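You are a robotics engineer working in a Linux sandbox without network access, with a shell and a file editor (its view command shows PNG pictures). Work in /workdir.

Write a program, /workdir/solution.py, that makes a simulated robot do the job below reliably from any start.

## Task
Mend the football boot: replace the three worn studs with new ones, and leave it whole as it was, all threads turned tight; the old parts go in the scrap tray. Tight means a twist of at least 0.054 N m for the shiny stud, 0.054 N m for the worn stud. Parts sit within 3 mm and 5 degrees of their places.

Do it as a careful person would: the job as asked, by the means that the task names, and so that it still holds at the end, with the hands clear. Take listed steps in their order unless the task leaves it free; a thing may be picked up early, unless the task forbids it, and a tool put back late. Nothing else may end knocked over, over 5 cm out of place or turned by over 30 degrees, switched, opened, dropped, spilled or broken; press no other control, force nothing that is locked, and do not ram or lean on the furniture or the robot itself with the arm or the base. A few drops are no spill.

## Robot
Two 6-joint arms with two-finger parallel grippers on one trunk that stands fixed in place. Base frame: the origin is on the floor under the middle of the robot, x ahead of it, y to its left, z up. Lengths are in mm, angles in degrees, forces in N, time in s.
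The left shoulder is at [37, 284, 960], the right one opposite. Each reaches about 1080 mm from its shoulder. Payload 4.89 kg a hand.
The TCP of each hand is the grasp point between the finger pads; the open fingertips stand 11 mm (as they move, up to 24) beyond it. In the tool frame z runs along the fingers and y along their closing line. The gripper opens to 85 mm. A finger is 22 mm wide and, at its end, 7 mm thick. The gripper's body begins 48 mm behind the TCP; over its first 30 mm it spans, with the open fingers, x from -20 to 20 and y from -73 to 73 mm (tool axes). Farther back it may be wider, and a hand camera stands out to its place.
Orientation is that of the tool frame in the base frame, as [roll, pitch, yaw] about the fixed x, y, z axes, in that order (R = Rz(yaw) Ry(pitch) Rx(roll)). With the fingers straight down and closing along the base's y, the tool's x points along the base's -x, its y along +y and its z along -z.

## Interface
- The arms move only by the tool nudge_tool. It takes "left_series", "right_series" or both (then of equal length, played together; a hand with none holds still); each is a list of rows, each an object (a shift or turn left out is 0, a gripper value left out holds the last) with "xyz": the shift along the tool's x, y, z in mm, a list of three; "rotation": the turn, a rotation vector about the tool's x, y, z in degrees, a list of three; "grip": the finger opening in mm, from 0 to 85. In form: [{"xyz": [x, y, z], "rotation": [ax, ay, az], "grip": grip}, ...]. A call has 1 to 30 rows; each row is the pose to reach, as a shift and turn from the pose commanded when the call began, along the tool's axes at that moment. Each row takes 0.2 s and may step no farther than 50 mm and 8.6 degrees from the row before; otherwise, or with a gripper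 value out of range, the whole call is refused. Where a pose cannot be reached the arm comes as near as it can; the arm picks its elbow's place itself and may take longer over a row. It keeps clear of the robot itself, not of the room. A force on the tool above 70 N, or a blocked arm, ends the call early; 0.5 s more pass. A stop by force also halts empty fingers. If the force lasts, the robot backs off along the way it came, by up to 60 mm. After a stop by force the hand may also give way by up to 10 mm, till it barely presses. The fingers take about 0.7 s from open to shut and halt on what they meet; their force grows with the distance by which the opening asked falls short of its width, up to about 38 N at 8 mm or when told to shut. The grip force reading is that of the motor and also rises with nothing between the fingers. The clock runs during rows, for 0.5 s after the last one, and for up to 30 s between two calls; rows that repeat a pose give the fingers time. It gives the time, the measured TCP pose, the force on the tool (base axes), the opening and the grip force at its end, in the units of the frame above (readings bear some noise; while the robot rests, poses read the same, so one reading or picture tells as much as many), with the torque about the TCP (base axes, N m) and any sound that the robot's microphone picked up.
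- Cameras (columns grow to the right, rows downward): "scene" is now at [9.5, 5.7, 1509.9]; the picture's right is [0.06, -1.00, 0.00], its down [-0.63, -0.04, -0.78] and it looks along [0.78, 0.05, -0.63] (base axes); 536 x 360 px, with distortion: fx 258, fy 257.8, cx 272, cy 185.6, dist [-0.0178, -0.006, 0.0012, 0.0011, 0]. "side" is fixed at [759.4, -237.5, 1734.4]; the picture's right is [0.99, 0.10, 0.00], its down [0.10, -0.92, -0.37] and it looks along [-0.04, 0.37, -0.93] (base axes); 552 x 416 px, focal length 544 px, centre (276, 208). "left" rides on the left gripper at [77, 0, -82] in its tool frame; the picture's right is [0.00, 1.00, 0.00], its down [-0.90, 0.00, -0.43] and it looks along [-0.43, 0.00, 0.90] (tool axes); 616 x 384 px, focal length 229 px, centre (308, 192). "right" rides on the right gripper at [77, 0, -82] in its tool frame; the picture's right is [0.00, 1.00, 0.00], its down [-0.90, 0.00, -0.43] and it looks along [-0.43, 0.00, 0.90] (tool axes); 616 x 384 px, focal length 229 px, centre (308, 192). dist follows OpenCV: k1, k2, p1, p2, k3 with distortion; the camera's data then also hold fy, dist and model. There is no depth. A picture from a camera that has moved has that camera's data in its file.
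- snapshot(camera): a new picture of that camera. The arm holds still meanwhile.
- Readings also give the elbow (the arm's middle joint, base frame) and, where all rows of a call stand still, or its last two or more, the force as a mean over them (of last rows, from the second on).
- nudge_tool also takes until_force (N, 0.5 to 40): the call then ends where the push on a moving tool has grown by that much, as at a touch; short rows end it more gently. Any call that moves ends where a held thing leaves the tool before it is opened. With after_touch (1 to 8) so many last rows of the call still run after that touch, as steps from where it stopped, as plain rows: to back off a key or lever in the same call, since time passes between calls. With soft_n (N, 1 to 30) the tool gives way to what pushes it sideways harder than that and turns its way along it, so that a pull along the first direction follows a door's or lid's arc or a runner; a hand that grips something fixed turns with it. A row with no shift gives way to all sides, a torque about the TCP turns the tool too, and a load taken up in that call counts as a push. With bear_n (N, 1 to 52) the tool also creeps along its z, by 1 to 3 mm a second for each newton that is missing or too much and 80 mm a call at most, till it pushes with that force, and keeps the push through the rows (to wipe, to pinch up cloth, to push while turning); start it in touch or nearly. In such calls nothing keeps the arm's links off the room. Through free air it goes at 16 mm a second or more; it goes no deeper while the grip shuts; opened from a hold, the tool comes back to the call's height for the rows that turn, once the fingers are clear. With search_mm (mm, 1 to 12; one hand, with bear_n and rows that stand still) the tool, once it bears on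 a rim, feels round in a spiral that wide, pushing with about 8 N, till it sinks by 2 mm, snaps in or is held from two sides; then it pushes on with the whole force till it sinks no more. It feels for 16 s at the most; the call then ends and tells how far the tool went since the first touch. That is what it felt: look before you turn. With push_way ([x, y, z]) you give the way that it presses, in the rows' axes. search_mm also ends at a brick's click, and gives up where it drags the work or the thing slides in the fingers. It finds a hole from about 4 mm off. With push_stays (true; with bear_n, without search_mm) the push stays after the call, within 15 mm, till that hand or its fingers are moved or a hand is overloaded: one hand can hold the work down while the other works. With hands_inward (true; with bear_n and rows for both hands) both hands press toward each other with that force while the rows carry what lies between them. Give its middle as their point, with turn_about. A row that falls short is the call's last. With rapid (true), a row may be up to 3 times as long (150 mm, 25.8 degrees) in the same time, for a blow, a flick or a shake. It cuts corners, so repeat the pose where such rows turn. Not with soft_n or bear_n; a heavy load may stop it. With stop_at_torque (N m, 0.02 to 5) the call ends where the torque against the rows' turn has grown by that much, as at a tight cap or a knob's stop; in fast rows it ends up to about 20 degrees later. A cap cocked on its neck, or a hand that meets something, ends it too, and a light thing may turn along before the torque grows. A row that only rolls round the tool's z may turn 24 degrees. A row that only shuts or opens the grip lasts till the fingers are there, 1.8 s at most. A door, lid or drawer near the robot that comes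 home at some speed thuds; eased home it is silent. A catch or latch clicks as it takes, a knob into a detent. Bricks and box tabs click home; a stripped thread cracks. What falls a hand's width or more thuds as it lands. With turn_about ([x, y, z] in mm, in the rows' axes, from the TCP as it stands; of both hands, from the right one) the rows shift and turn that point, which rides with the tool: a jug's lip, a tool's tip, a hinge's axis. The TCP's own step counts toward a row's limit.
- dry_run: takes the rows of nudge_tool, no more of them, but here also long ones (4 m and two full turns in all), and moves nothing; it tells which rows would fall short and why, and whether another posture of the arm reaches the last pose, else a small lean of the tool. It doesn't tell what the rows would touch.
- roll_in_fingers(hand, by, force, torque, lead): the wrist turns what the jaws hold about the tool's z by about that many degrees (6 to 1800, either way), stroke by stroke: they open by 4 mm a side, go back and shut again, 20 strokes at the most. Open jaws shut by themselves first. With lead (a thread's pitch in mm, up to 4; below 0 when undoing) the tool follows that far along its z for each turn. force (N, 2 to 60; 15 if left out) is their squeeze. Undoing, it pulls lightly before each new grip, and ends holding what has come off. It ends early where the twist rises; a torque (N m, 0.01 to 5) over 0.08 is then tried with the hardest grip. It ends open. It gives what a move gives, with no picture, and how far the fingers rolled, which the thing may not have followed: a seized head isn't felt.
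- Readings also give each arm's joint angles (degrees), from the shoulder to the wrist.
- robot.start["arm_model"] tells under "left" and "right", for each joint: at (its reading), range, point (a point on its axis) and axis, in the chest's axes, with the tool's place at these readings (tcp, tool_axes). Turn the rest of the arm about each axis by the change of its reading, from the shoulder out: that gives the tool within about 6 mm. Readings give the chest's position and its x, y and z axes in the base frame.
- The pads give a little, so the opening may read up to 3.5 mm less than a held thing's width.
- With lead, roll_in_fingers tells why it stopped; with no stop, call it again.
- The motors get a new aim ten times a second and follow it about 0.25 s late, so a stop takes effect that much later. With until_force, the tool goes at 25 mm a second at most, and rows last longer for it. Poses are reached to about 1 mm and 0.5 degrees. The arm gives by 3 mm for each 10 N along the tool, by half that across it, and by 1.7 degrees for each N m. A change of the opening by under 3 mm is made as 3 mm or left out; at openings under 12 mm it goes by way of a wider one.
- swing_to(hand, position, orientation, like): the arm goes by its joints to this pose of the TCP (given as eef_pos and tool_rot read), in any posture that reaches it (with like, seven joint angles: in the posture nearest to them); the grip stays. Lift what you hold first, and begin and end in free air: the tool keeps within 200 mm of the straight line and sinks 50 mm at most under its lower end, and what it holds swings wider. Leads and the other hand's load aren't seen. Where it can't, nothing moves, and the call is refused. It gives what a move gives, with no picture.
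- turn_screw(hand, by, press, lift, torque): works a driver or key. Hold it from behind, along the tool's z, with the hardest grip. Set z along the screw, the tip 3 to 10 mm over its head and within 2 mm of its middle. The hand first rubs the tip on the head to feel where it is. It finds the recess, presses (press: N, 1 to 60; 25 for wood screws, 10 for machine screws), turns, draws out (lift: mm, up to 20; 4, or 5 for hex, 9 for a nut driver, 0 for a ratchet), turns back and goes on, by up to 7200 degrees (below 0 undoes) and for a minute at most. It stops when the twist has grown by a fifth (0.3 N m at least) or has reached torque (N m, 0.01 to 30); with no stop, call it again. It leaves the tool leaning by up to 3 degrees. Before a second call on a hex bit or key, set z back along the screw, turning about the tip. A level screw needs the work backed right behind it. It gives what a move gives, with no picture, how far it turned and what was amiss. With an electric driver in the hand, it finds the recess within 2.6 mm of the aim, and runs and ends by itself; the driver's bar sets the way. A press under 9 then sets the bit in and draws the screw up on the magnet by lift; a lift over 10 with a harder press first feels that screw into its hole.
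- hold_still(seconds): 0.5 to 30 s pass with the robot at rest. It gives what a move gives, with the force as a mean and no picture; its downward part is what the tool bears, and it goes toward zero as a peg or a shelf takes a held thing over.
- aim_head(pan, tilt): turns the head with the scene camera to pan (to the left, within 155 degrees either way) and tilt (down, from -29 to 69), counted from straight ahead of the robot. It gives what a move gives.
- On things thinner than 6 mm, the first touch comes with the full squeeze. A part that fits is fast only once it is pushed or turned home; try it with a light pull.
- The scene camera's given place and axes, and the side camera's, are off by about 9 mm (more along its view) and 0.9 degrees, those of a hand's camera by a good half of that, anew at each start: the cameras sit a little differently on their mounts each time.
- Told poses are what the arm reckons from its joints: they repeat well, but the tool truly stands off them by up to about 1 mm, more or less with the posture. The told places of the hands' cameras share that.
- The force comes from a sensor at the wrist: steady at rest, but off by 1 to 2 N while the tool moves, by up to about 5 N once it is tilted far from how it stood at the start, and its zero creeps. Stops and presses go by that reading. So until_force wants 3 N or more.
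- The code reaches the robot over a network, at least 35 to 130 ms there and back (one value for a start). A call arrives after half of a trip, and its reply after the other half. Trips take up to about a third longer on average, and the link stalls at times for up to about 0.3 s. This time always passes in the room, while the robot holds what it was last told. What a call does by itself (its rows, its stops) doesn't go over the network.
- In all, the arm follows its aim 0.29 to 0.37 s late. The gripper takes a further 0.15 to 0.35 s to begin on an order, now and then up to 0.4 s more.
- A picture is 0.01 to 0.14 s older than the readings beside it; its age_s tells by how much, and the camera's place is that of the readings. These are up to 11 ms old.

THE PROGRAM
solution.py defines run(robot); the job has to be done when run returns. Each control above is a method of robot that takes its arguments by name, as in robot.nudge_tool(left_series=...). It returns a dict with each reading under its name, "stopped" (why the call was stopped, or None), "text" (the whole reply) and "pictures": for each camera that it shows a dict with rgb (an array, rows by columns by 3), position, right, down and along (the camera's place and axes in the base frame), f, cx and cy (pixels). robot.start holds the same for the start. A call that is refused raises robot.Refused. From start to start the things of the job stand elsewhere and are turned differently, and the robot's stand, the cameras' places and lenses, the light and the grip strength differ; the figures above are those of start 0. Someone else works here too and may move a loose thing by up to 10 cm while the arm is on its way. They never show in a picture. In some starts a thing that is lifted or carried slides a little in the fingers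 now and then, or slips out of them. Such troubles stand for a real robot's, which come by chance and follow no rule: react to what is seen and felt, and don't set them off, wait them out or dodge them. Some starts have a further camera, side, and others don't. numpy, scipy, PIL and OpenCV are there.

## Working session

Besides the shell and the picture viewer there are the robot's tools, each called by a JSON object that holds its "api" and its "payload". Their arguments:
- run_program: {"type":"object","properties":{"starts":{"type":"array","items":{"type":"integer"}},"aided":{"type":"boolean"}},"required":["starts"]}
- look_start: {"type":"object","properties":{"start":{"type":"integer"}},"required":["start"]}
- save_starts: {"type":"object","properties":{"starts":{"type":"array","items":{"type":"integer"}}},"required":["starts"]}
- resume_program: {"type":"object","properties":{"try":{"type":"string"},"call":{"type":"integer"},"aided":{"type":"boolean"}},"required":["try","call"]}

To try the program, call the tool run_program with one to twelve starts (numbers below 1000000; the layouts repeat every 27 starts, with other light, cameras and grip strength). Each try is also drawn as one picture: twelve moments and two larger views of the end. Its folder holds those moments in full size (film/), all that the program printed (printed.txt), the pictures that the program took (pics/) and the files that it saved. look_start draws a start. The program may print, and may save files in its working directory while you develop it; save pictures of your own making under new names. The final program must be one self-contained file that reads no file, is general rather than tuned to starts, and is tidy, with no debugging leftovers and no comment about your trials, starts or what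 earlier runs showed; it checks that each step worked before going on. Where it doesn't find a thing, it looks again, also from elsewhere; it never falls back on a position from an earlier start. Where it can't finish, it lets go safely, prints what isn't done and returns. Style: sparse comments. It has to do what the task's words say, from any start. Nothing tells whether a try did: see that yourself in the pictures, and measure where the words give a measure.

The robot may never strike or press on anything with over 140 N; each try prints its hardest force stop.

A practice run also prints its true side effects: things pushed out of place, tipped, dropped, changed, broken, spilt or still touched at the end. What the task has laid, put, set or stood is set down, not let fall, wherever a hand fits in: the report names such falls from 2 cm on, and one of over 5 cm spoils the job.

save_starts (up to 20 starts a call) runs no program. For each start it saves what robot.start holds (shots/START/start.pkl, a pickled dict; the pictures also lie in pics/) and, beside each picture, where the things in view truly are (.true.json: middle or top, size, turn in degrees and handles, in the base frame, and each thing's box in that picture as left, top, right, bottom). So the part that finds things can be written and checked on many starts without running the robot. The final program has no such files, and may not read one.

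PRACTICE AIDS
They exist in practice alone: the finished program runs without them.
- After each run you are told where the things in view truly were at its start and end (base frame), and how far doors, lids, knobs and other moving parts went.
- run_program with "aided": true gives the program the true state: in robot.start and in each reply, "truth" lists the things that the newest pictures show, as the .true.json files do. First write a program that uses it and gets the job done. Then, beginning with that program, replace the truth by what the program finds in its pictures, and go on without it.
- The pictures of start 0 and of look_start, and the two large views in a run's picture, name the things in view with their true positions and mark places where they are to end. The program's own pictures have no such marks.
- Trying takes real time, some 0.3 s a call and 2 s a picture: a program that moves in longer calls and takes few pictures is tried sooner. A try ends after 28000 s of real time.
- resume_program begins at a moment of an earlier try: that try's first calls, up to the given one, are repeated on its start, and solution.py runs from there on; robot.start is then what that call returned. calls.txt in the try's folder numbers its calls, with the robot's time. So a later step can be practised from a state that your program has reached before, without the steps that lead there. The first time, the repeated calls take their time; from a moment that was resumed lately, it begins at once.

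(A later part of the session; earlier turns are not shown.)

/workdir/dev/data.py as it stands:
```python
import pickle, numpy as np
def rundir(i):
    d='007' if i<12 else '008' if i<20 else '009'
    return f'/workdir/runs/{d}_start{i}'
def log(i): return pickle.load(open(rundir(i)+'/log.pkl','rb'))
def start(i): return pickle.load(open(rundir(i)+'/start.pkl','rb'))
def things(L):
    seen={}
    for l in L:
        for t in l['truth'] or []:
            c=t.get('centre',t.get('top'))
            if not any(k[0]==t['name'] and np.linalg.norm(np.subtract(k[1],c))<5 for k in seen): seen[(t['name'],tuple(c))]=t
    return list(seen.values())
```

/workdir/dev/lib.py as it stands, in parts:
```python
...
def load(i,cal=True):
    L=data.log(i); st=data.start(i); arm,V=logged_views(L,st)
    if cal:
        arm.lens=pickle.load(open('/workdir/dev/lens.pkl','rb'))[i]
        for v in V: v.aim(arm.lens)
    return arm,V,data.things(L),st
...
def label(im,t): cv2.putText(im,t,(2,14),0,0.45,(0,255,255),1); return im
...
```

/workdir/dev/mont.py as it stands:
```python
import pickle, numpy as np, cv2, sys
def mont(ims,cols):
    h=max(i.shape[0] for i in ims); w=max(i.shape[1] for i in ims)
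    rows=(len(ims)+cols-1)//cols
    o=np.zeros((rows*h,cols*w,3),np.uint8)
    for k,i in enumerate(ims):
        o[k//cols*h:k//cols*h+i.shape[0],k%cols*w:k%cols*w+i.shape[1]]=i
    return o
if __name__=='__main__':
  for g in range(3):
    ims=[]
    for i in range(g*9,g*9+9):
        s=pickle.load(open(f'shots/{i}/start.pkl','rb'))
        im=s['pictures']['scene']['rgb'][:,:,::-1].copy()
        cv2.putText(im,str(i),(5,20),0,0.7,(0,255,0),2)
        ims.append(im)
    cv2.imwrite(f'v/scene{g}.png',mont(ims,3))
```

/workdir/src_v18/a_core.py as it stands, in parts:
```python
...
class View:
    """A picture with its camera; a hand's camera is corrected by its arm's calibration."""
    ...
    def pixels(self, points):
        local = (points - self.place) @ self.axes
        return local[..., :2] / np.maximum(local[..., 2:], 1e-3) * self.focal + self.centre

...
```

{"api": "run_program", "payload": {"starts": [405,406,407,409,411,413,415,418,421,422,425,428]}}

```text
start 405: the program ran to its end; ended at 1840 s after 835 calls; force stops 0; side effects: none; picture: runs/027_start405/film.png
truly, at the start (base frame, mm): shiny stud middle [826.0, -146.0, 749.0], turned -169.0 degrees; shiny stud middle [716.0, 35.0, 909.0], turned 0.0 degrees; shiny stud middle [831.0, -14.0, 909.0], turned 0.0 degrees; shiny stud middle [860.0, -143.0, 749.0], turned 176.0 degrees; shiny stud middle [819.0, -56.0, 751.0], turned 109.0 degrees; shiny stud middle [891.0, 41.0, 909.0], turned 0.0 degrees; worn stud middle [716.0, -6.0, 906.0], turned 0.0 degrees; worn stud middle [831.0, 44.0, 906.0], turned 0.0 degrees; worn stud middle [891.0, -13.0, 906.0], turned 0.0 degrees; scrap tray top [818.0, 155.0, 745.0], turned 0.0 degrees; brown cream jar middle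 [674.0, -236.0, 769.0], turned 0.0 degrees; navy cream jar middle [673.0, 263.0, 761.0], turned -90.0 degrees; shine brush middle [712.0, -313.0, 768.0], turned 0.0 degrees; black cream jar middle [752.0, -236.0, 769.0], turned 0.0 degrees; thumb nut middle [658.0, -412.0, 747.0], turned -90.0 degrees; brown carton right bottom flap middle [683.0, 405.0, 745.0], turned to -0.0 degrees (shut 90.0, open 0.0)
truly, at the end (base frame, mm): shiny stud middle [831.0, 44.0, 909.0], turned -179.0 degrees; shiny stud middle [716.0, 35.0, 909.0], turned 0.0 degrees; shiny stud middle [831.0, -14.0, 909.0], turned 0.0 degrees; shiny stud middle [716.0, -6.0, 909.0], turned -19.0 degrees; shiny stud middle [891.0, -13.0, 909.0], turned -15.0 degrees; shiny stud middle [891.0, 41.0, 909.0], turned 0.0 degrees; worn stud middle [816.0, 155.0, 754.0], turned 90.0 degrees; worn stud middle [850.0, 154.0, 754.0], turned 90.0 degrees; worn stud middle [789.0, 157.0, 753.0], turned 9.0 degrees; scrap tray top [818.0, 155.0, 745.0], turned 0.0 degrees; spacer middle [658.0, -468.0, 757.0], turned -90.0 degrees; thumb nut middle [658.0, -412.0, 747.0], turned -90.0 degrees
truly, parts that move: brown carton right bottom flap turns from 90 (shut) to 0 (open) degrees: -0 at the start, -0 to -0 on the way, -0 at the end; brown carton back bottom flap turns from 90 (shut) to 0 (open) degrees: 0 at the start, 0 to 0 on the way, 0 at the end; brown carton right top flap turns from 90 (shut) to 0 (open) degrees: -0 at the start, -0 to -0 on the way, -0 at the end; brown carton right wall turns from 90 (shut) to 0 (open) degrees: 2 at the start, 2 to 2 on the way, 2 at the end
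The boot is mended.

start 406: the program ran to its end; ended at 1679 s after 742 calls; force stops 0; side effects: none; picture: runs/027_start406/film.png
truly, at the start (base frame, mm): shiny stud middle [903.0, -16.0, 749.0], turned 97.0 degrees; shiny stud middle [716.0, 135.0, 909.0], turned 0.0 degrees; shiny stud middle [831.0, 86.0, 909.0], turned 0.0 degrees; shiny stud middle [884.0, 43.0, 749.0], turned 79.0 degrees; shiny stud middle [732.0, 36.0, 749.0], turned 125.0 degrees; shiny stud middle [891.0, 141.0, 909.0], turned 0.0 degrees; worn stud middle [716.0, 94.0, 906.0], turned 0.0 degrees; worn stud middle [831.0, 144.0, 906.0], turned 0.0 degrees; worn stud middle [891.0, 87.0, 906.0], turned 0.0 degrees; scrap tray top [835.0, 258.0, 745.0], turned 0.0 degrees; navy cream jar middle [673.0, 363.0, 761.0], turned -90.0 degrees; suede brush middle [783.0, 363.0, 760.0], turned -2.0 degrees; brown carton right bottom flap middle [683.0, 505.0, 745.0], turned to -0.0 degrees (shut 90.0, open 0.0); brown carton back bottom flap middle [679.0, 540.0, 752.0], turned to 0.0 degrees (shut 90.0, open 0.0); brown cream jar middle [674.0, -136.0, 769.0], turned 0.0 degrees; brown carton right wall middle [773.0, 504.0, 745.0], turned to 2.0 degrees (shut 90.0, open 0.0)
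truly, at the end (base frame, mm): shiny stud middle [831.0, 144.0, 909.0], turned 169.0 degrees; shiny stud middle [716.0, 135.0, 909.0], turned 0.0 degrees; shiny stud middle [831.0, 86.0, 909.0], turned 0.0 degrees; shiny stud middle [716.0, 94.0, 909.0], turned -148.0 degrees; shiny stud middle [891.0, 87.0, 909.0], turned 44.0 degrees; shiny stud middle [891.0, 141.0, 909.0], turned 0.0 degrees; worn stud middle [834.0, 257.0, 754.0], turned 90.0 degrees; worn stud middle [866.0, 257.0, 754.0], turned 90.0 degrees; worn stud middle [802.0, 257.0, 754.0], turned 30.0 degrees; scrap tray top [835.0, 258.0, 745.0], turned 0.0 degrees; spacer middle [658.0, -368.0, 757.0], turned -90.0 degrees; navy cream jar middle [673.0, 363.0, 761.0], turned -90.0 degrees; sole brush middle [663.0, -465.0, 760.0], turned -88.0 degrees
truly, parts that move: brown carton right bottom flap turns from 90 (shut) to 0 (open) degrees: -0 at the start, -0 to -0 on the way, -0 at the end; brown carton back bottom flap turns from 90 (shut) to 0 (open) degrees: 0 at the start, 0 to 0 on the way, 0 at the end; brown carton right wall turns from 90 (shut) to 0 (open) degrees: 2 at the start, 2 to 2 on the way, 2 at the end; brown carton back wall turns from 90 (shut) to 0 (open) degrees: 178 at the start, 178 to 178 on the way, 178 at the end; brown carton right top flap turns from 90 (shut) to 0 (open) degrees: -0 at the start, -0 to -0 on the way, -0 at the end
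The boot is mended.

start 407: the program ran to its end; ended at 1932 s after 1023 calls; force stops 0; side effects: none; picture: runs/027_start407/film.png
truly, at the start (base frame, mm): shiny stud middle [773.0, -105.0, 768.0], turned -90.0 degrees; shiny stud middle [716.0, 35.0, 909.0], turned 0.0 degrees; shiny stud middle [831.0, -14.0, 909.0], turned 0.0 degrees; shiny stud middle [887.0, -56.0, 751.0], turned 66.0 degrees; shiny stud middle [863.0, -105.0, 768.0], turned -90.0 degrees; shiny stud middle [891.0, 41.0, 909.0], turned 0.0 degrees; worn stud middle [716.0, -6.0, 906.0], turned 0.0 degrees; worn stud middle [831.0, 44.0, 906.0], turned 0.0 degrees; worn stud middle [891.0, -13.0, 906.0], turned 0.0 degrees; scrap tray top [818.0, 155.0, 745.0], turned 0.0 degrees; brown cream jar middle [674.0, -236.0, 769.0], turned 0.0 degrees; navy cream jar middle [673.0, 263.0, 761.0], turned -90.0 degrees
truly, at the end (base frame, mm): shiny stud middle [891.0, -13.0, 912.0], turned 112.0 degrees; shiny stud middle [716.0, 35.0, 909.0], turned 0.0 degrees; shiny stud middle [831.0, -14.0, 909.0], turned 0.0 degrees; shiny stud middle [716.0, -6.0, 909.0], turned 148.0 degrees; shiny stud middle [831.0, 44.0, 909.0], turned -159.0 degrees; shiny stud middle [891.0, 41.0, 909.0], turned 0.0 degrees; worn stud middle [818.0, 155.0, 754.0], turned 75.0 degrees; worn stud middle [850.0, 155.0, 754.0], turned 89.0 degrees; worn stud middle [787.0, 151.0, 753.0], turned 27.0 degrees; scrap tray top [818.0, 155.0, 745.0], turned 0.0 degrees; spacer middle [658.0, -468.0, 757.0], turned -90.0 degrees; thumb nut middle [658.0, -412.0, 747.0], turned -90.0 degrees
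truly, parts that move: brown carton right top flap turns from 90 (shut) to 0 (open) degrees: -0 at the start, -0 to -0 on the way, -0 at the end; brown carton right wall turns from 90 (shut) to 0 (open) degrees: 2 at the start, 2 to 2 on the way, 2 at the end; brown carton right bottom flap turns from 90 (shut) to 0 (open) degrees: -0 at the start, -0 to -0 on the way, -0 at the end; brown carton back bottom flap turns from 90 (shut) to 0 (open) degrees: 0 at the start, 0 to 0 on the way, 0 at the end
Trouble: a new stud jams
Trouble: a new stud jams
Trouble: a new stud jams
Trouble: a new stud jams
Trouble: a new stud jams
Trouble: a new stud jams
Not done: a new stud is not tight

start 409: the program ran to its end; ended at 1663 s after 747 calls; force stops 0; side effects: none; picture: runs/027_start409/film.png
truly, at the start (base frame, mm): shiny stud middle [784.0, -247.0, 749.0], turned -54.0 degrees; shiny stud middle [716.0, -65.0, 909.0], turned 0.0 degrees; shiny stud middle [831.0, -114.0, 909.0], turned 0.0 degrees; shiny stud middle [903.0, -176.0, 749.0], turned 94.0 degrees; shiny stud middle [901.0, -217.0, 749.0], turned -74.0 degrees; shiny stud middle [891.0, -59.0, 909.0], turned 0.0 degrees; worn stud middle [716.0, -106.0, 906.0], turned 0.0 degrees; worn stud middle [831.0, -56.0, 906.0], turned 0.0 degrees; worn stud middle [891.0, -113.0, 906.0], turned 0.0 degrees; scrap tray top [794.0, 65.0, 745.0], turned 0.0 degrees; navy cream jar middle [673.0, 163.0, 761.0], turned -90.0 degrees; brown carton right bottom flap middle [683.0, 305.0, 745.0], turned to -0.0 degrees (shut 90.0, open 0.0); brown carton back bottom flap middle [679.0, 340.0, 752.0], turned to 0.0 degrees (shut 90.0, open 0.0); suede brush middle [783.0, 163.0,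 760.0], turned -2.0 degrees; brown cream jar middle [674.0, -336.0, 769.0], turned 0.0 degrees; brown carton right wall middle [773.0, 304.0, 745.0], turned to 2.0 degrees (shut 90.0, open 0.0)
truly, at the end (base frame, mm): shiny stud middle [891.0, -113.0, 909.0], turned -165.0 degrees; shiny stud middle [716.0, -65.0, 909.0], turned 0.0 degrees; shiny stud middle [831.0, -114.0, 909.0], turned 0.0 degrees; shiny stud middle [831.0, -56.0, 909.0], turned -165.0 degrees; shiny stud middle [716.0, -106.0, 909.0], turned 0.0 degrees; shiny stud middle [891.0, -59.0, 909.0], turned 0.0 degrees; worn stud middle [794.0, 65.0, 754.0], turned 90.0 degrees; worn stud middle [826.0, 63.0, 754.0], turned 90.0 degrees; worn stud middle [766.0, 61.0, 753.0], turned -75.0 degrees; scrap tray top [794.0, 65.0, 745.0], turned 0.0 degrees; brown cream jar middle [674.0, -336.0, 769.0], turned 0.0 degrees
truly, parts that move: brown carton right bottom flap turns from 90 (shut) to 0 (open) degrees: -0 at the start, -0 to -0 on the way, -0 at the end; brown carton back bottom flap turns from 90 (shut) to 0 (open) degrees: 0 at the start, 0 to 0 on the way, 0 at the end; brown carton right wall turns from 90 (shut) to 0 (open) degrees: 2 at the start, 2 to 2 on the way, 2 at the end; brown carton right top flap turns from 90 (shut) to 0 (open) degrees: -0 at the start, -0 to -0 on the way, -0 at the end; brown carton back top flap turns from 90 (shut) to 0 (open) degrees: 0 at the start, 0 to 0 on the way, 0 at the end
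The boot is mended.

start 411: the program ran to its end; ended at 1795 s after 859 calls; force stops 0; side effects: none; picture: runs/027_start411/film.png
truly, at the start (base frame, mm): shiny stud middle [904.0, -141.0, 749.0], turned -50.0 degrees; shiny stud middle [716.0, 35.0, 909.0], turned 0.0 degrees; shiny stud middle [831.0, -14.0, 909.0], turned 0.0 degrees; shiny stud middle [818.0, -105.0, 768.0], turned -90.0 degrees; shiny stud middle [899.0, -73.0, 749.0], turned -27.0 degrees; shiny stud middle [891.0, 41.0, 909.0], turned 0.0 degrees; worn stud middle [716.0, -6.0, 906.0], turned 0.0 degrees; worn stud middle [831.0, 44.0, 906.0], turned 0.0 degrees; worn stud middle [891.0, -13.0, 906.0], turned 0.0 degrees; scrap tray top [847.0, 160.0, 745.0], turned 1.0 degrees; navy cream jar middle [673.0, 263.0, 761.0], turned -90.0 degrees; brown carton right bottom flap middle [683.0, 405.0, 745.0], turned to -0.0 degrees (shut 90.0, open 0.0); suede brush middle [783.0, 263.0, 760.0], turned -2.0 degrees; brown carton back bottom flap middle [679.0, 440.0, 752.0], turned to 0.0 degrees (shut 90.0, open 0.0); brown cream jar middle [674.0, -236.0, 769.0], turned 0.0 degrees
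truly, at the end (base frame, mm): shiny stud middle [831.0, 44.0, 909.0], turned -157.0 degrees; shiny stud middle [716.0, 35.0, 909.0], turned 0.0 degrees; shiny stud middle [831.0, -14.0, 909.0], turned 0.0 degrees; shiny stud middle [891.0, -13.0, 909.0], turned -149.0 degrees; shiny stud middle [716.0, -6.0, 909.0], turned -55.0 degrees; shiny stud middle [891.0, 41.0, 909.0], turned 0.0 degrees; worn stud middle [848.0, 159.0, 754.0], turned 75.0 degrees; worn stud middle [880.0, 159.0, 754.0], turned 90.0 degrees; worn stud middle [815.0, 160.0, 753.0], turned 9.0 degrees; scrap tray top [848.0, 160.0, 745.0], turned 1.0 degrees
truly, parts that move: brown carton right bottom flap turns from 90 (shut) to 0 (open) degrees: -0 at the start, -0 to -0 on the way, -0 at the end; brown carton back bottom flap turns from 90 (shut) to 0 (open) degrees: 0 at the start, 0 to 0 on the way, 0 at the end; brown carton right top flap turns from 90 (shut) to 0 (open) degrees: -0 at the start, -0 to -0 on the way, -0 at the end; brown carton right wall turns from 90 (shut) to 0 (open) degrees: 2 at the start, 2 to 2 on the way, 2 at the end
The boot is mended.

start 413: the program ran to its end; ended at 1709 s after 754 calls; force stops 0; side effects: none; picture: runs/027_start413/film.png
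truly, at the start (base frame, mm): shiny stud middle [733.0, -83.0, 749.0], turned 100.0 degrees; shiny stud middle [716.0, 35.0, 909.0], turned 0.0 degrees; shiny stud middle [831.0, -14.0, 909.0], turned 0.0 degrees; shiny stud middle [881.0, -68.0, 750.0], turned -87.0 degrees; shiny stud middle [863.0, -105.0, 768.0], turned -90.0 degrees; shiny stud middle [891.0, 41.0, 909.0], turned 0.0 degrees; worn stud middle [716.0, -6.0, 906.0], turned 0.0 degrees; worn stud middle [831.0, 44.0, 906.0], turned 0.0 degrees; worn stud middle [891.0, -13.0, 906.0], turned 0.0 degrees; scrap tray top [843.0, 159.0, 745.0], turned -4.0 degrees; navy cream jar middle [673.0, 263.0, 761.0], turned -90.0 degrees; brown cream jar middle [674.0, -236.0, 769.0], turned 0.0 degrees; shine brush middle [712.0, -313.0, 768.0], turned 0.0 degrees; black cream jar middle [752.0, -236.0, 769.0], turned 0.0 degrees; football boot middle [818.0, 15.0, 822.0], turned 0.0 degrees; suede brush middle [783.0, 263.0, 760.0], turned -2.0 degrees
truly, at the end (base frame, mm): shiny stud middle [831.0, 44.0, 909.0], turned 150.0 degrees; shiny stud middle [716.0, 35.0, 909.0], turned 0.0 degrees; shiny stud middle [831.0, -14.0, 909.0], turned 0.0 degrees; shiny stud middle [716.0, -6.0, 909.0], turned -85.0 degrees; shiny stud middle [891.0, -13.0, 909.0], turned -156.0 degrees; shiny stud middle [891.0, 41.0, 909.0], turned 0.0 degrees; worn stud middle [844.0, 158.0, 754.0], turned 75.0 degrees; worn stud middle [875.0, 157.0, 754.0], turned 75.0 degrees; worn stud middle [815.0, 162.0, 753.0], turned 9.0 degrees; scrap tray top [843.0, 159.0, 745.0], turned -4.0 degrees; spacer middle [658.0, -468.0, 757.0], turned -90.0 degrees; thumb nut middle [658.0, -412.0, 747.0], turned -90.0 degrees
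truly, parts that move: brown carton right bottom flap turns from 90 (shut) to 0 (open) degrees: -0 at the start, -0 to -0 on the way, -0 at the end; brown carton right top flap turns from 90 (shut) to 0 (open) degrees: -0 at the start, -0 to -0 on the way, -0 at the end; brown carton right wall turns from 90 (shut) to 0 (open) degrees: 2 at the start, 2 to 2 on the way, 2 at the end; brown carton back bottom flap turns from 90 (shut) to 0 (open) degrees: 0 at the start, 0 to 0 on the way, 0 at the end
The boot is mended.

start 415: the program ran to its end; ended at 1753 s after 844 calls; force stops 0; side effects: none; picture: runs/027_start415/film.png
truly, at the start (base frame, mm): shiny stud middle [884.0, -126.0, 752.0], turned -84.0 degrees; shiny stud middle [716.0, 35.0, 909.0], turned 0.0 degrees; shiny stud middle [831.0, -14.0, 909.0], turned 0.0 degrees; shiny stud middle [814.0, -149.0, 749.0], turned -68.0 degrees; shiny stud middle [759.0, -137.0, 749.0], turned 29.0 degrees; shiny stud middle [891.0, 41.0, 909.0], turned 0.0 degrees; worn stud middle [716.0, -6.0, 906.0], turned 0.0 degrees; worn stud middle [831.0, 44.0, 906.0], turned 0.0 degrees; worn stud middle [891.0, -13.0, 906.0], turned 0.0 degrees; scrap tray top [818.0, 155.0, 745.0], turned 0.0 degrees; brown cream jar middle [674.0, -236.0, 769.0], turned 0.0 degrees; shine brush middle [712.0, -313.0, 768.0], turned 0.0 degrees; black cream jar middle [752.0, -236.0, 769.0], turned 0.0 degrees; navy cream jar middle [673.0, 263.0, 761.0], turned -90.0 degrees; dauber brush middle [818.0, -233.0, 787.0], turned -90.0 degrees; dauber brush middle [818.0, -313.0, 787.0], turned -90.0 degrees
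truly, at the end (base frame, mm): shiny stud middle [716.0, -6.0, 909.0], turned -89.0 degrees; shiny stud middle [716.0, 35.0, 909.0], turned 0.0 degrees; shiny stud middle [831.0, -14.0, 909.0], turned 0.0 degrees; shiny stud middle [831.0, 44.0, 909.0], turned -152.0 degrees; shiny stud middle [891.0, -14.0, 909.0], turned -132.0 degrees; shiny stud middle [891.0, 40.0, 909.0], turned 0.0 degrees; worn stud middle [817.0, 155.0, 754.0], turned 90.0 degrees; worn stud middle [849.0, 156.0, 754.0], turned 90.0 degrees; worn stud middle [789.0, 151.0, 753.0], turned 27.0 degrees; scrap tray top [818.0, 155.0, 745.0], turned 0.0 degrees; spacer middle [658.0, -468.0, 757.0], turned -90.0 degrees; thumb nut middle [658.0, -412.0, 747.0], turned -90.0 degrees
truly, parts that move: brown carton right top flap turns from 90 (shut) to 0 (open) degrees: -0 at the start, -0 to -0 on the way, -0 at the end; brown carton right wall turns from 90 (shut) to 0 (open) degrees: 2 at the start, 2 to 2 on the way, 2 at the end; brown carton right bottom flap turns from 90 (shut) to 0 (open) degrees: -0 at the start, -0 to -0 on the way, -0 at the end; brown carton back bottom flap turns from 90 (shut) to 0 (open) degrees: 0 at the start, 0 to 0 on the way, 0 at the end
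The boot is mended.

start 418: the program ran to its end; ended at 1697 s after 748 calls; force stops 0; side effects: none; picture: runs/027_start418/film.png
truly, at the start (base frame, mm): shiny stud middle [837.0, -15.0, 749.0], turned 79.0 degrees; shiny stud middle [716.0, 85.0, 909.0], turned 0.0 degrees; shiny stud middle [831.0, 36.0, 909.0], turned 0.0 degrees; shiny stud middle [739.0, -73.0, 751.0], turned 111.0 degrees; shiny stud middle [748.0, -18.0, 752.0], turned 102.0 degrees; shiny stud middle [891.0, 91.0, 909.0], turned 0.0 degrees; worn stud middle [716.0, 44.0, 906.0], turned 0.0 degrees; worn stud middle [831.0, 94.0, 906.0], turned 0.0 degrees; worn stud middle [891.0, 37.0, 906.0], turned 0.0 degrees; scrap tray top [818.0, 205.0, 745.0], turned 0.0 degrees; brown cream jar middle [674.0, -186.0, 769.0], turned 0.0 degrees; navy cream jar middle [673.0, 313.0, 761.0], turned -90.0 degrees; shine brush middle [712.0, -263.0, 768.0], turned 0.0 degrees; black cream jar middle [752.0, -186.0, 769.0], turned 0.0 degrees
truly, at the end (base frame, mm): shiny stud middle [716.0, 44.0, 909.0], turned -15.0 degrees; shiny stud middle [716.0, 85.0, 909.0], turned 0.0 degrees; shiny stud middle [831.0, 36.0, 909.0], turned 0.0 degrees; shiny stud middle [891.0, 37.0, 909.0], turned 170.0 degrees; shiny stud middle [831.0, 94.0, 909.0], turned 164.0 degrees; shiny stud middle [891.0, 91.0, 909.0], turned 0.0 degrees; worn stud middle [817.0, 204.0, 754.0], turned 90.0 degrees; worn stud middle [849.0, 204.0, 754.0], turned 90.0 degrees; worn stud middle [789.0, 207.0, 753.0], turned 25.0 degrees; scrap tray top [818.0, 205.0, 745.0], turned 0.0 degrees; spacer middle [658.0, -418.0, 757.0], turned -90.0 degrees; navy cream jar middle [673.0,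 313.0, 761.0], turned -90.0 degrees; thumb nut middle [658.0, -362.0, 747.0], turned -90.0 degrees
truly, parts that move: brown carton right top flap turns from 90 (shut) to 0 (open) degrees: -0 at the start, -0 to -0 on the way, -0 at the end; brown carton right wall turns from 90 (shut) to 0 (open) degrees: 2 at the start, 2 to 2 on the way, 2 at the end; brown carton right bottom flap turns from 90 (shut) to 0 (open) degrees: -0 at the start, -0 to -0 on the way, -0 at the end; brown carton back bottom flap turns from 90 (shut) to 0 (open) degrees: 0 at the start, 0 to 0 on the way, 0 at the end
The boot is mended.

start 421: the program ran to its end; ended at 1403 s after 633 calls; force stops 0; side effects: none; picture: runs/027_start421/film.png
truly, at the start (base frame, mm): shiny stud middle [767.0, -424.0, 749.0], turned 22.0 degrees; shiny stud middle [744.0, -269.0, 909.0], turned -45.0 degrees; shiny stud middle [790.0, -385.0, 909.0], turned -45.0 degrees; shiny stud middle [743.0, -520.0, 749.0], turned 160.0 degrees; shiny stud middle [785.0, -481.0, 750.0], turned -69.0 degrees; shiny stud middle [871.0, -389.0, 909.0], turned -45.0 degrees; worn stud middle [715.0, -298.0, 906.0], turned -45.0 degrees; worn stud middle [831.0, -344.0, 906.0], turned -45.0 degrees; worn stud middle [833.0, -427.0, 906.0], turned -45.0 degrees; scrap tray top [951.0, -294.0, 745.0], turned -45.0 degrees; shine brush middle [494.0, -513.0, 768.0], turned -45.0 degrees; brown cream jar middle [522.0, -431.0, 769.0], turned -45.0 degrees; black cream jar middle [577.0, -486.0, 769.0], turned -45.0 degrees; dauber brush middle [569.0, -588.0, 787.0], turned -135.0 degrees; thumb nut middle [386.0, -544.0, 747.0], turned -135.0 degrees; thumb nut middle [430.0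, -588.0, 747.0], turned -135.0 degrees
truly, at the end (base frame, mm): shiny stud middle [714.0, -298.0, 909.0], turned 78.0 degrees; shiny stud middle [743.0, -269.0, 909.0], turned -45.0 degrees; shiny stud middle [790.0, -385.0, 909.0], turned -45.0 degrees; shiny stud middle [833.0, -427.0, 909.0], turned 173.0 degrees; shiny stud middle [831.0, -344.0, 909.0], turned 115.0 degrees; shiny stud middle [871.0, -389.0, 909.0], turned -45.0 degrees; worn stud middle [951.0, -294.0, 754.0], turned -15.0 degrees; worn stud middle [976.0, -321.0, 753.0], turned -22.0 degrees; worn stud middle [929.0, -273.0, 754.0], turned -15.0 degrees; scrap tray top [951.0, -294.0, 745.0], turned -45.0 degrees; brown cream jar middle [522.0, -431.0, 769.0], turned -45.0 degrees; shine brush middle [494.0, -513.0, 768.0], turned -45.0 degrees; black cream jar middle [577.0, -486.0, 769.0], turned -45.0 degrees; dauber brush middle [626.0, -531.0, 787.0], turned -135.0 degrees; dauber brush middle [569.0, -588.0, 787.0], turned -135.0 degrees
truly, parts that move: brown carton right wall turns from 90 (shut) to 0 (open) degrees: 2 at the start, 2 to 2 on the way, 2 at the end; brown carton right bottom flap turns from 90 (shut) to 0 (open) degrees: -0 at the start, -0 to -0 on the way, -0 at the end; brown carton back bottom flap turns from 90 (shut) to 0 (open) degrees: 0 at the start, 0 to 0 on the way, 0 at the end; brown carton right top flap turns from 90 (shut) to 0 (open) degrees: -0 at the start, -0 to -0 on the way, -0 at the end
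The boot is mended.

start 422: the program ran to its end; ended at 1817 s after 800 calls; force stops 0; side effects: none; picture: runs/027_start422/film.png
truly, at the start (base frame, mm): shiny stud middle [799.0, -195.0, 749.0], turned 126.0 degrees; shiny stud middle [716.0, -15.0, 909.0], turned 0.0 degrees; shiny stud middle [831.0, -64.0, 909.0], turned 0.0 degrees; shiny stud middle [731.0, -127.0, 749.0], turned 30.0 degrees; shiny stud middle [862.0, -120.0, 753.0], turned 92.0 degrees; shiny stud middle [891.0, -9.0, 909.0], turned 0.0 degrees; worn stud middle [716.0, -56.0, 906.0], turned 0.0 degrees; worn stud middle [831.0, -6.0, 906.0], turned 0.0 degrees; worn stud middle [891.0, -63.0, 906.0], turned 0.0 degrees; scrap tray top [836.0, 113.0, 745.0], turned 2.0 degrees; navy cream jar middle [673.0, 213.0, 761.0], turned -90.0 degrees; brown cream jar middle [674.0, -286.0, 769.0], turned 0.0 degrees; brown carton right bottom flap middle [683.0, 355.0, 745.0], turned to -0.0 degrees (shut 90.0, open 0.0); suede brush middle [783.0, 213.0, 760.0], turned -2.0 degrees; brown carton back bottom flap middle [679.0, 390.0, 752.0], turned to 0.0 degrees (shut 90.0, open 0.0); shine brush middle [712.0, -363.0, 768.0], turned 0.0 degrees
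truly, at the end (base frame, mm): shiny stud middle [831.0, -6.0, 909.0], turned -160.0 degrees; shiny stud middle [716.0, -15.0, 909.0], turned 0.0 degrees; shiny stud middle [831.0, -64.0, 909.0], turned 0.0 degrees; shiny stud middle [891.0, -63.0, 909.0], turned -161.0 degrees; shiny stud middle [716.0, -56.0, 909.0], turned -112.0 degrees; shiny stud middle [891.0, -9.0, 909.0], turned 0.0 degrees; worn stud middle [837.0, 112.0, 754.0], turned 90.0 degrees; worn stud middle [868.0, 113.0, 754.0], turned 90.0 degrees; worn stud middle [810.0, 110.0, 753.0], turned -72.0 degrees; scrap tray top [836.0, 113.0, 745.0], turned 2.0 degrees; brown cream jar middle [674.0, -286.0, 769.0], turned 0.0 degrees
truly, parts that move: brown carton right bottom flap turns from 90 (shut) to 0 (open) degrees: -0 at the start, -0 to -0 on the way, -0 at the end; brown carton back bottom flap turns from 90 (shut) to 0 (open) degrees: 0 at the start, 0 to 0 on the way, 0 at the end; brown carton right wall turns from 90 (shut) to 0 (open) degrees: 2 at the start, 2 to 2 on the way, 2 at the end; brown carton right top flap turns from 90 (shut) to 0 (open) degrees: -0 at the start, -0 to -0 on the way, -0 at the end; brown carton back top flap turns from 90 (shut) to 0 (open) degrees: 0 at the start, 0 to 0 on the way, 0 at the end
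The boot is mended.

start 425: the program ran to its end; ended at 1685 s after 755 calls; force stops 0; side effects: none; picture: runs/027_start425/film.png
truly, at the start (base frame, mm): shiny stud middle [808.0, -158.0, 748.0], turned -83.0 degrees; shiny stud middle [716.0, 35.0, 909.0], turned 0.0 degrees; shiny stud middle [831.0, -14.0, 909.0], turned 0.0 degrees; shiny stud middle [762.0, -55.0, 754.0], turned 102.0 degrees; shiny stud middle [852.0, -145.0, 749.0], turned -147.0 degrees; shiny stud middle [891.0, 41.0, 909.0], turned 0.0 degrees; worn stud middle [716.0, -6.0, 906.0], turned 0.0 degrees; worn stud middle [831.0, 44.0, 906.0], turned 0.0 degrees; worn stud middle [891.0, -13.0, 906.0], turned 0.0 degrees; scrap tray top [846.0, 166.0, 745.0], turned 0.0 degrees; navy cream jar middle [673.0, 263.0, 761.0], turned -90.0 degrees; brown carton right bottom flap middle [683.0, 405.0, 745.0], turned to -0.0 degrees (shut 90.0, open 0.0); brown carton back bottom flap middle [679.0, 440.0, 752.0], turned to 0.0 degrees (shut 90.0, open 0.0); suede brush middle [783.0, 263.0, 760.0], turned -2.0 degrees
truly, at the end (base frame, mm): shiny stud middle [891.0, -14.0, 909.0], turned 94.0 degrees; shiny stud middle [716.0, 35.0, 909.0], turned 0.0 degrees; shiny stud middle [831.0, -14.0, 909.0], turned 0.0 degrees; shiny stud middle [716.0, -6.0, 909.0], turned 170.0 degrees; shiny stud middle [831.0, 44.0, 909.0], turned -150.0 degrees; shiny stud middle [891.0, 40.0, 909.0], turned 0.0 degrees; worn stud middle [846.0, 167.0, 754.0], turned 90.0 degrees; worn stud middle [878.0, 166.0, 754.0], turned 90.0 degrees; worn stud middle [814.0, 162.0, 753.0], turned 27.0 degrees; scrap tray top [846.0, 166.0, 745.0], turned 0.0 degrees; spacer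 middle [658.0, -468.0, 757.0], turned -90.0 degrees; thumb nut middle [658.0, -412.0, 747.0], turned -90.0 degrees
truly, parts that move: brown carton right bottom flap turns from 90 (shut) to 0 (open) degrees: -0 at the start, -0 to -0 on the way, -0 at the end; brown carton back bottom flap turns from 90 (shut) to 0 (open) degrees: 0 at the start, 0 to 0 on the way, 0 at the end; brown carton right top flap turns from 90 (shut) to 0 (open) degrees: -0 at the start, -0 to -0 on the way, -0 at the end; brown carton right wall turns from 90 (shut) to 0 (open) degrees: 2 at the start, 2 to 2 on the way, 2 at the end
The boot is mended.

start 428: the program ran to its end; ended at 1752 s after 835 calls; force stops 0; side effects: none; picture: runs/027_start428/film.png
truly, at the start (base frame, mm): shiny stud middle [715.0, -129.0, 749.0], turned -120.0 degrees; shiny stud middle [716.0, 35.0, 909.0], turned 0.0 degrees; shiny stud middle [831.0, -14.0, 909.0], turned 0.0 degrees; shiny stud middle [818.0, -105.0, 768.0], turned -90.0 degrees; shiny stud middle [903.0, -119.0, 749.0], turned -154.0 degrees; shiny stud middle [891.0, 41.0, 909.0], turned 0.0 degrees; worn stud middle [716.0, -6.0, 906.0], turned 0.0 degrees; worn stud middle [831.0, 44.0, 906.0], turned 0.0 degrees; worn stud middle [891.0, -13.0, 906.0], turned 0.0 degrees; scrap tray top [818.0, 155.0, 745.0], turned 0.0 degrees; brown cream jar middle [674.0, -236.0, 769.0], turned 0.0 degrees; shine brush middle [712.0, -313.0, 768.0], turned 0.0 degrees; black cream jar middle [752.0, -236.0, 769.0], turned 0.0 degrees; football boot middle [818.0, 15.0, 822.0], turned 0.0 degrees; dauber brush middle [818.0, -233.0, 787.0], turned -90.0 degrees
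truly, at the end (base frame, mm): shiny stud middle [831.0, 44.0, 909.0], turned 36.0 degrees; shiny stud middle [716.0, 35.0, 909.0], turned 0.0 degrees; shiny stud middle [831.0, -14.0, 909.0], turned 0.0 degrees; shiny stud middle [891.0, -13.0, 909.0], turned -155.0 degrees; shiny stud middle [716.0, -6.0, 909.0], turned -85.0 degrees; shiny stud middle [891.0, 41.0, 909.0], turned 0.0 degrees; worn stud middle [817.0, 154.0, 754.0], turned 75.0 degrees; worn stud middle [850.0, 155.0, 754.0], turned 89.0 degrees; worn stud middle [788.0, 153.0, 753.0], turned 27.0 degrees; scrap tray top [818.0, 155.0, 745.0], turned 0.0 degrees
truly, parts that move: brown carton right top flap turns from 90 (shut) to 0 (open) degrees: -0 at the start, -0 to -0 on the way, -0 at the end; brown carton right wall turns from 90 (shut) to 0 (open) degrees: 2 at the start, 2 to 2 on the way, 2 at the end; brown carton right bottom flap turns from 90 (shut) to 0 (open) degrees: -0 at the start, -0 to -0 on the way, -0 at the end; brown carton back bottom flap turns from 90 (shut) to 0 (open) degrees: 0 at the start, 0 to 0 on the way, 0 at the end
The boot is mended.
```

```bash
cd /workdir; cat src/f_turn.py; ls runs/027_start407; wc -l runs/027_start407/calls.txt; awk '{print $4}' runs/027_start407/calls.txt | uniq -c | awk '{n+=$1; if($1>8) print n-$1+1"-"n,$2}' | tr '\n' ';'
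```

```text
# ---------------------------------------------------------------- turning a stud in its socket

TURNING_GRIP, TIGHT = 10.0, 0.14        # the opening asked while turning; the twist to reach, in N m


def holds_fast(arm, unloaded):
    """Pulls lightly, on and on while the force grows: whether what the fingers hold is fast. If so the hand goes back."""
    p, pull = arm.p.copy(), 0.0
    for rise in np.arange(2, 10, 1.5):
        arm.play([(p + rise * UP, arm.R)] * 3)
        before, pull = pull, unloaded - arm.force[2]
        print("   pull %.1f: %.1f" % (rise, pull))  #D
        if pull > 3.5:
            arm.go(p)
            return True
        if rise >= 5 and pull < before + 1:
            break
    return False


class Strokes:
    """Turns the stud in a socket from above; sense 1 undoes it, -1 drives it in."""

    def __init__(self, arm, socket, plan, sense):
        self.arm, self.socket, self.sense = arm, socket, sense
        sweep, low, self.hand = plan
        self.first, self.last = (low, low + sweep)[::sense]
        self.step = 20 if between(self.hand[1][:, 2], -UP) < 1 else 8
        self.yaw = self.square(2)

    def square(self, later=0):
        """The first yaw of the sweep, or a later one, at which the pads face two flats."""
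        ahead = self.sense * (self.socket.flat - 90 - self.first + self.sense) % 60 - 1
        return self.first + self.sense * (ahead + 60 * min(later, (abs(self.last - self.first) - ahead) // 60))

    def pose(self, lift=0.0):
        spin = turn(UP, self.yaw)
        return self.socket.place + spin @ self.hand[0] + (self.socket.rise() + lift) * UP, spin @ self.hand[1]

    def advance(self, yaw):
        if self.arm.grip < FLATS:
            self.socket.turns_in -= yaw - self.yaw
            self.socket.flat += yaw - self.yaw
        self.yaw = yaw
        return self.pose()

    def swing(self, yaw, step=None, **options):
        """Turns the hand about the stud, following the thread while the fingers are shut."""
        start = self.yaw
        yaws = np.linspace(start, yaw, int(np.ceil(abs(yaw - start) / (step or self.step))) + 1)
        stopped = self.arm.play([self.advance(y) for y in yaws], **options)
        if stopped:
            middle = (start + yaw) / 2
            self.advance(middle + (bearing(self.arm.axes[:, 1]) - 90 - middle + 180) % 360 - 180)
            if not options:
                raise Trouble("a stroke was stopped")
        return stopped

    def grip(self, later=0):
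        """Takes a new grip, and feels where the stud's middle is."""
        arm, socket = self.arm, self.socket
        if arm.grip < FLATS:
            arm.set_grip(NARROW - 2)
        self.swing(self.square(later))
        self.idle, self.unloaded = self.twist(), arm.force[2]
        arm.play([(*self.pose(), TURNING_GRIP), self.pose()])
        if not FLATS - 3.5 < arm.width < FLATS + 3.5:
            raise Trouble("the fingers missed the stud")
        across = heading(self.yaw + 90)
        print("   grip %.0f w%.1f e%.1f F%s" % (socket.turns_in, arm.width, (arm.at - socket.place) @ across, arm.force)) if later or abs((arm.at - socket.place) @ across) > 0.6 or arm.width > 16.5 else None  #D
        socket.place = socket.place + across * ((arm.at - socket.place) @ across)

    def take_hold(self):
        arm, (p, R) = self.arm, self.pose()
        arm.settle(p + HOVER * UP, R)
        if arm.touch(p + np.arange(HOVER, -1, -2)[:, None] * UP, R):
            raise Trouble("a finger came down on the boot")
        for later in (2, 1):
            self.grip(later)

    def twist(self):
        """The torque on the hand about the stud's axis."""
        arm = self.arm
        return arm.torque[2] + np.cross(arm.at - self.socket.place, arm.force)[2] / 1000

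    def undo(self):
        """Ends with the free stud in the fingers."""
        while self.socket.turns_in > -1200:
            self.grip()
            self.swing(self.last)
            if self.socket.turns_in < 500 and not holds_fast(self.arm, self.unloaded):
                return
        self.socket.turns_in = HOME / 2
        raise Trouble("a worn stud does not come out")

    def drive_home(self):
        """Tells whether the stud is tight; if not, it had not taken the thread and is in the fingers."""
        socket, tested = self.socket, False
        while socket.turns_in < HOME + 900:
            self.grip()
            brisk = max(self.last, self.yaw - max(HOME - 150 - socket.turns_in, 0))
            stopped = brisk < self.yaw - 1 and self.swing(brisk, stop_at_torque=0.12)
            if not stopped and self.yaw > self.last + 1:
                stopped = self.swing(self.last, 4, stop_at_torque=0.08)
            if (stopped or socket.turns_in > HOME - 300 and self.twist() - self.idle > 0.06) and self.tighten():
                return True
            if not tested and not holds_fast(self.arm, self.unloaded):
                return False
            tested = socket.turns_in < HOME + 300
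        raise Trouble("a new stud does not get tight")

    def tighten(self):
        """Goes on in small steps while the twist rises, till it is enough."""
        for step in range(30):
            twist = self.twist() - self.idle
            if twist > TIGHT:
                self.arm.rest(0.5)
                twist = (twist + self.twist() - self.idle) / 2
            print("   twist %.0f %.3f w%.1f" % (self.socket.turns_in, twist, self.arm.width), self.arm.force)  #D
            if step and twist > TIGHT:
                if self.socket.turns_in < HOME - 500:
                    raise Trouble("a new stud jams")
                return True
            if step > 5 and twist < 0.02 or self.yaw < self.last - 2:
                break
            self.swing(self.yaw - (1.5 if twist > 0.04 else 2.5))
        return False
calls.txt
film
film.png
pics
printed.txt
solution.py
1023 runs/027_start407/calls.txt
39-233 nudge_tool;249-301 nudge_tool;317-369 nudge_tool;432-441 nudge_tool;462-486 nudge_tool;528-543 nudge_tool;617-664 nudge_tool;675-684 nudge_tool;705-714 nudge_tool;734-782 nudge_tool;792-812 nudge_tool;856-870 nudge_tool;912-933 nudge_tool;973-987 nudge_tool;
```

```bash
cd /workdir; sed -n '405,490p' runs/027_start407/calls.txt | awk '{printf "%s:%s:%s ", $1,$2,substr($4,1,1)}'; echo; ls runs/027_start407/pics | sort -n | grep png | tr '\n' ' ' | cut -c1-1500; cat runs/027_start407/pics/$(ls runs/027_start407/pics | grep json | sort -n | tail -1)
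```

```text
405:769.1:n 406:769.2:s 407:775.1:n 408:777.3:n 409:777.3:s 410:779.4:n 411:779.5:s 412:783.4:n 413:783.5:s 414:785.7:n 415:785.8:s 416:787.9:n 417:788.0:s 418:791.3:n 419:791.3:s 420:822.6:n 421:822.7:s 422:824.8:n 423:824.9:s 424:828.0:n 425:828.0:s 426:839.4:n 427:839.4:s 428:841.5:n 429:841.6:s 430:844.4:n 431:844.5:s 432:846.9:n 433:850.8:n 434:851.7:n 435:852.6:n 436:853.4:n 437:858.4:n 438:859.3:n 439:860.9:n 440:863.0:n 441:867.4:n 442:867.5:s 443:868.7:n 444:869.6:n 445:870.5:n 446:871.3:n 447:872.5:h 448:876.4:n 449:877.9:h 450:882.0:n 451:883.3:n 452:884.6:n 453:885.5:n 454:887.5:n 455:889.0:n 456:892.3:n 457:892.3:s 458:894.4:n 459:894.5:s 460:897.6:n 461:897.7:s 462:899.1:n 463:901.1:n 464:902.0:n 465:902.9:n 466:903.8:n 467:907.6:n 468:908.5:n 469:910.2:n 470:911.3:n 471:912.2:n 472:913.8:n 473:915.1:n 474:917.6:n 475:919.0:n 476:921.9:n 477:923.2:n 478:924.1:n 479:925.8:n 480:929.7:n 481:931.2:n 482:935.0:n 483:936.7:n 484:940.6:n 485:942.3:n 486:946.7:n 487:947.8:h 488:948.9:n 489:950.0:h 490:951.0:h 
000_left.png 000_right.png 000_scene.png 000_side.png 001_scene.png 006_left.png 008_left.png 010_left.png 013_left.png 015_left.png 018_left.png 020_left.png 023_left.png 025_left.png 027_left.png 030_left.png 032_left.png 035_left.png 037_left.png 041_left.png 043_left.png 046_left.png 274_left.png 276_left.png 285_left.png 287_left.png 289_left.png 347_left.png 350_left.png 358_left.png 360_left.png 362_left.png 420_left.png 422_left.png 432_right.png 434_right.png 436_right.png 439_right.png 441_right.png 443_right.png 445_right.png 447_right.png 449_right.png 451_right.png 453_right.png 455_right.png 457_right.png 460_right.png 462_right.png 465_right.png 467_right.png 469_right.png 471_right.png 473_right.png 476_right.png 478_right.png 480_right.png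 482_right.png 484_right.png 495_right.png 511_right.png 513_right.png 515_right.png 549_right.png 551_right.png 553_right.png 556_right.png 558_right.png 560_right.png 562_right.png 564_right.png 566_right.png 568_right.png 570_right.png 572_right.png 574_right.png 576_right.png 579_right.png 581_right.png 583_right.png 606_right.png 608_right.png 610_right.png 612_right.png 614_right.png 616_right.png 618_right.png 620_right.png 622_right.png 624_right.png 627_right.png 629_right.png 631_right.png 633_right.png 636_right.png 638_right.png 640_right.png 642_right.png 644_right.png 646_right.png 656_right.png 671_left.png 673_left.png 675_left.png 731_right.png 733_right.png 735_right.png 747_right.png 756_right.png 758_righ
{"position": [943.0, -139.9, 1094.4], "right": [0.6434, -0.7491, -0.1576], "down": [-0.6917, -0.6571, 0.2996], "along": [-0.3279, -0.0837, -0.941], "f": 229.2, "cx": 308.0, "cy": 192.0, "age_s": 0.086}
```

```bash
cd /workdir; cat > dev/t_407.py <<'E'
from lib import *
import json
d='/workdir/runs/027_start407/pics/'; ims=[]
for n in (495,511,513,515,579,581,583):
    f=d+'%03d_right'%n; j=json.load(open(f+'.json')); j['rgb']=cv2.imread(f+'.png')[:,:,::-1].copy(); v=View(j)
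    c=v.pixels(np.array([891,-13,912.])) if n!=495 else np.array([308,270.])
    s=40; x0,y0=np.rint(c).astype(int)-s; z=4
    M=np.array([[z,0,-x0*z],[0,z,-y0*z]],float)
    ims.append(label(cv2.warpAffine(np.ascontiguousarray(v.rgb[:,:,::-1]),M,(2*s*z,)*2,flags=cv2.INTER_CUBIC),str(n)))
cv2.imwrite('/workdir/v/m.png',mont(ims,4))
E
cd dev; python t_407.py
```

```text
(no output)
```

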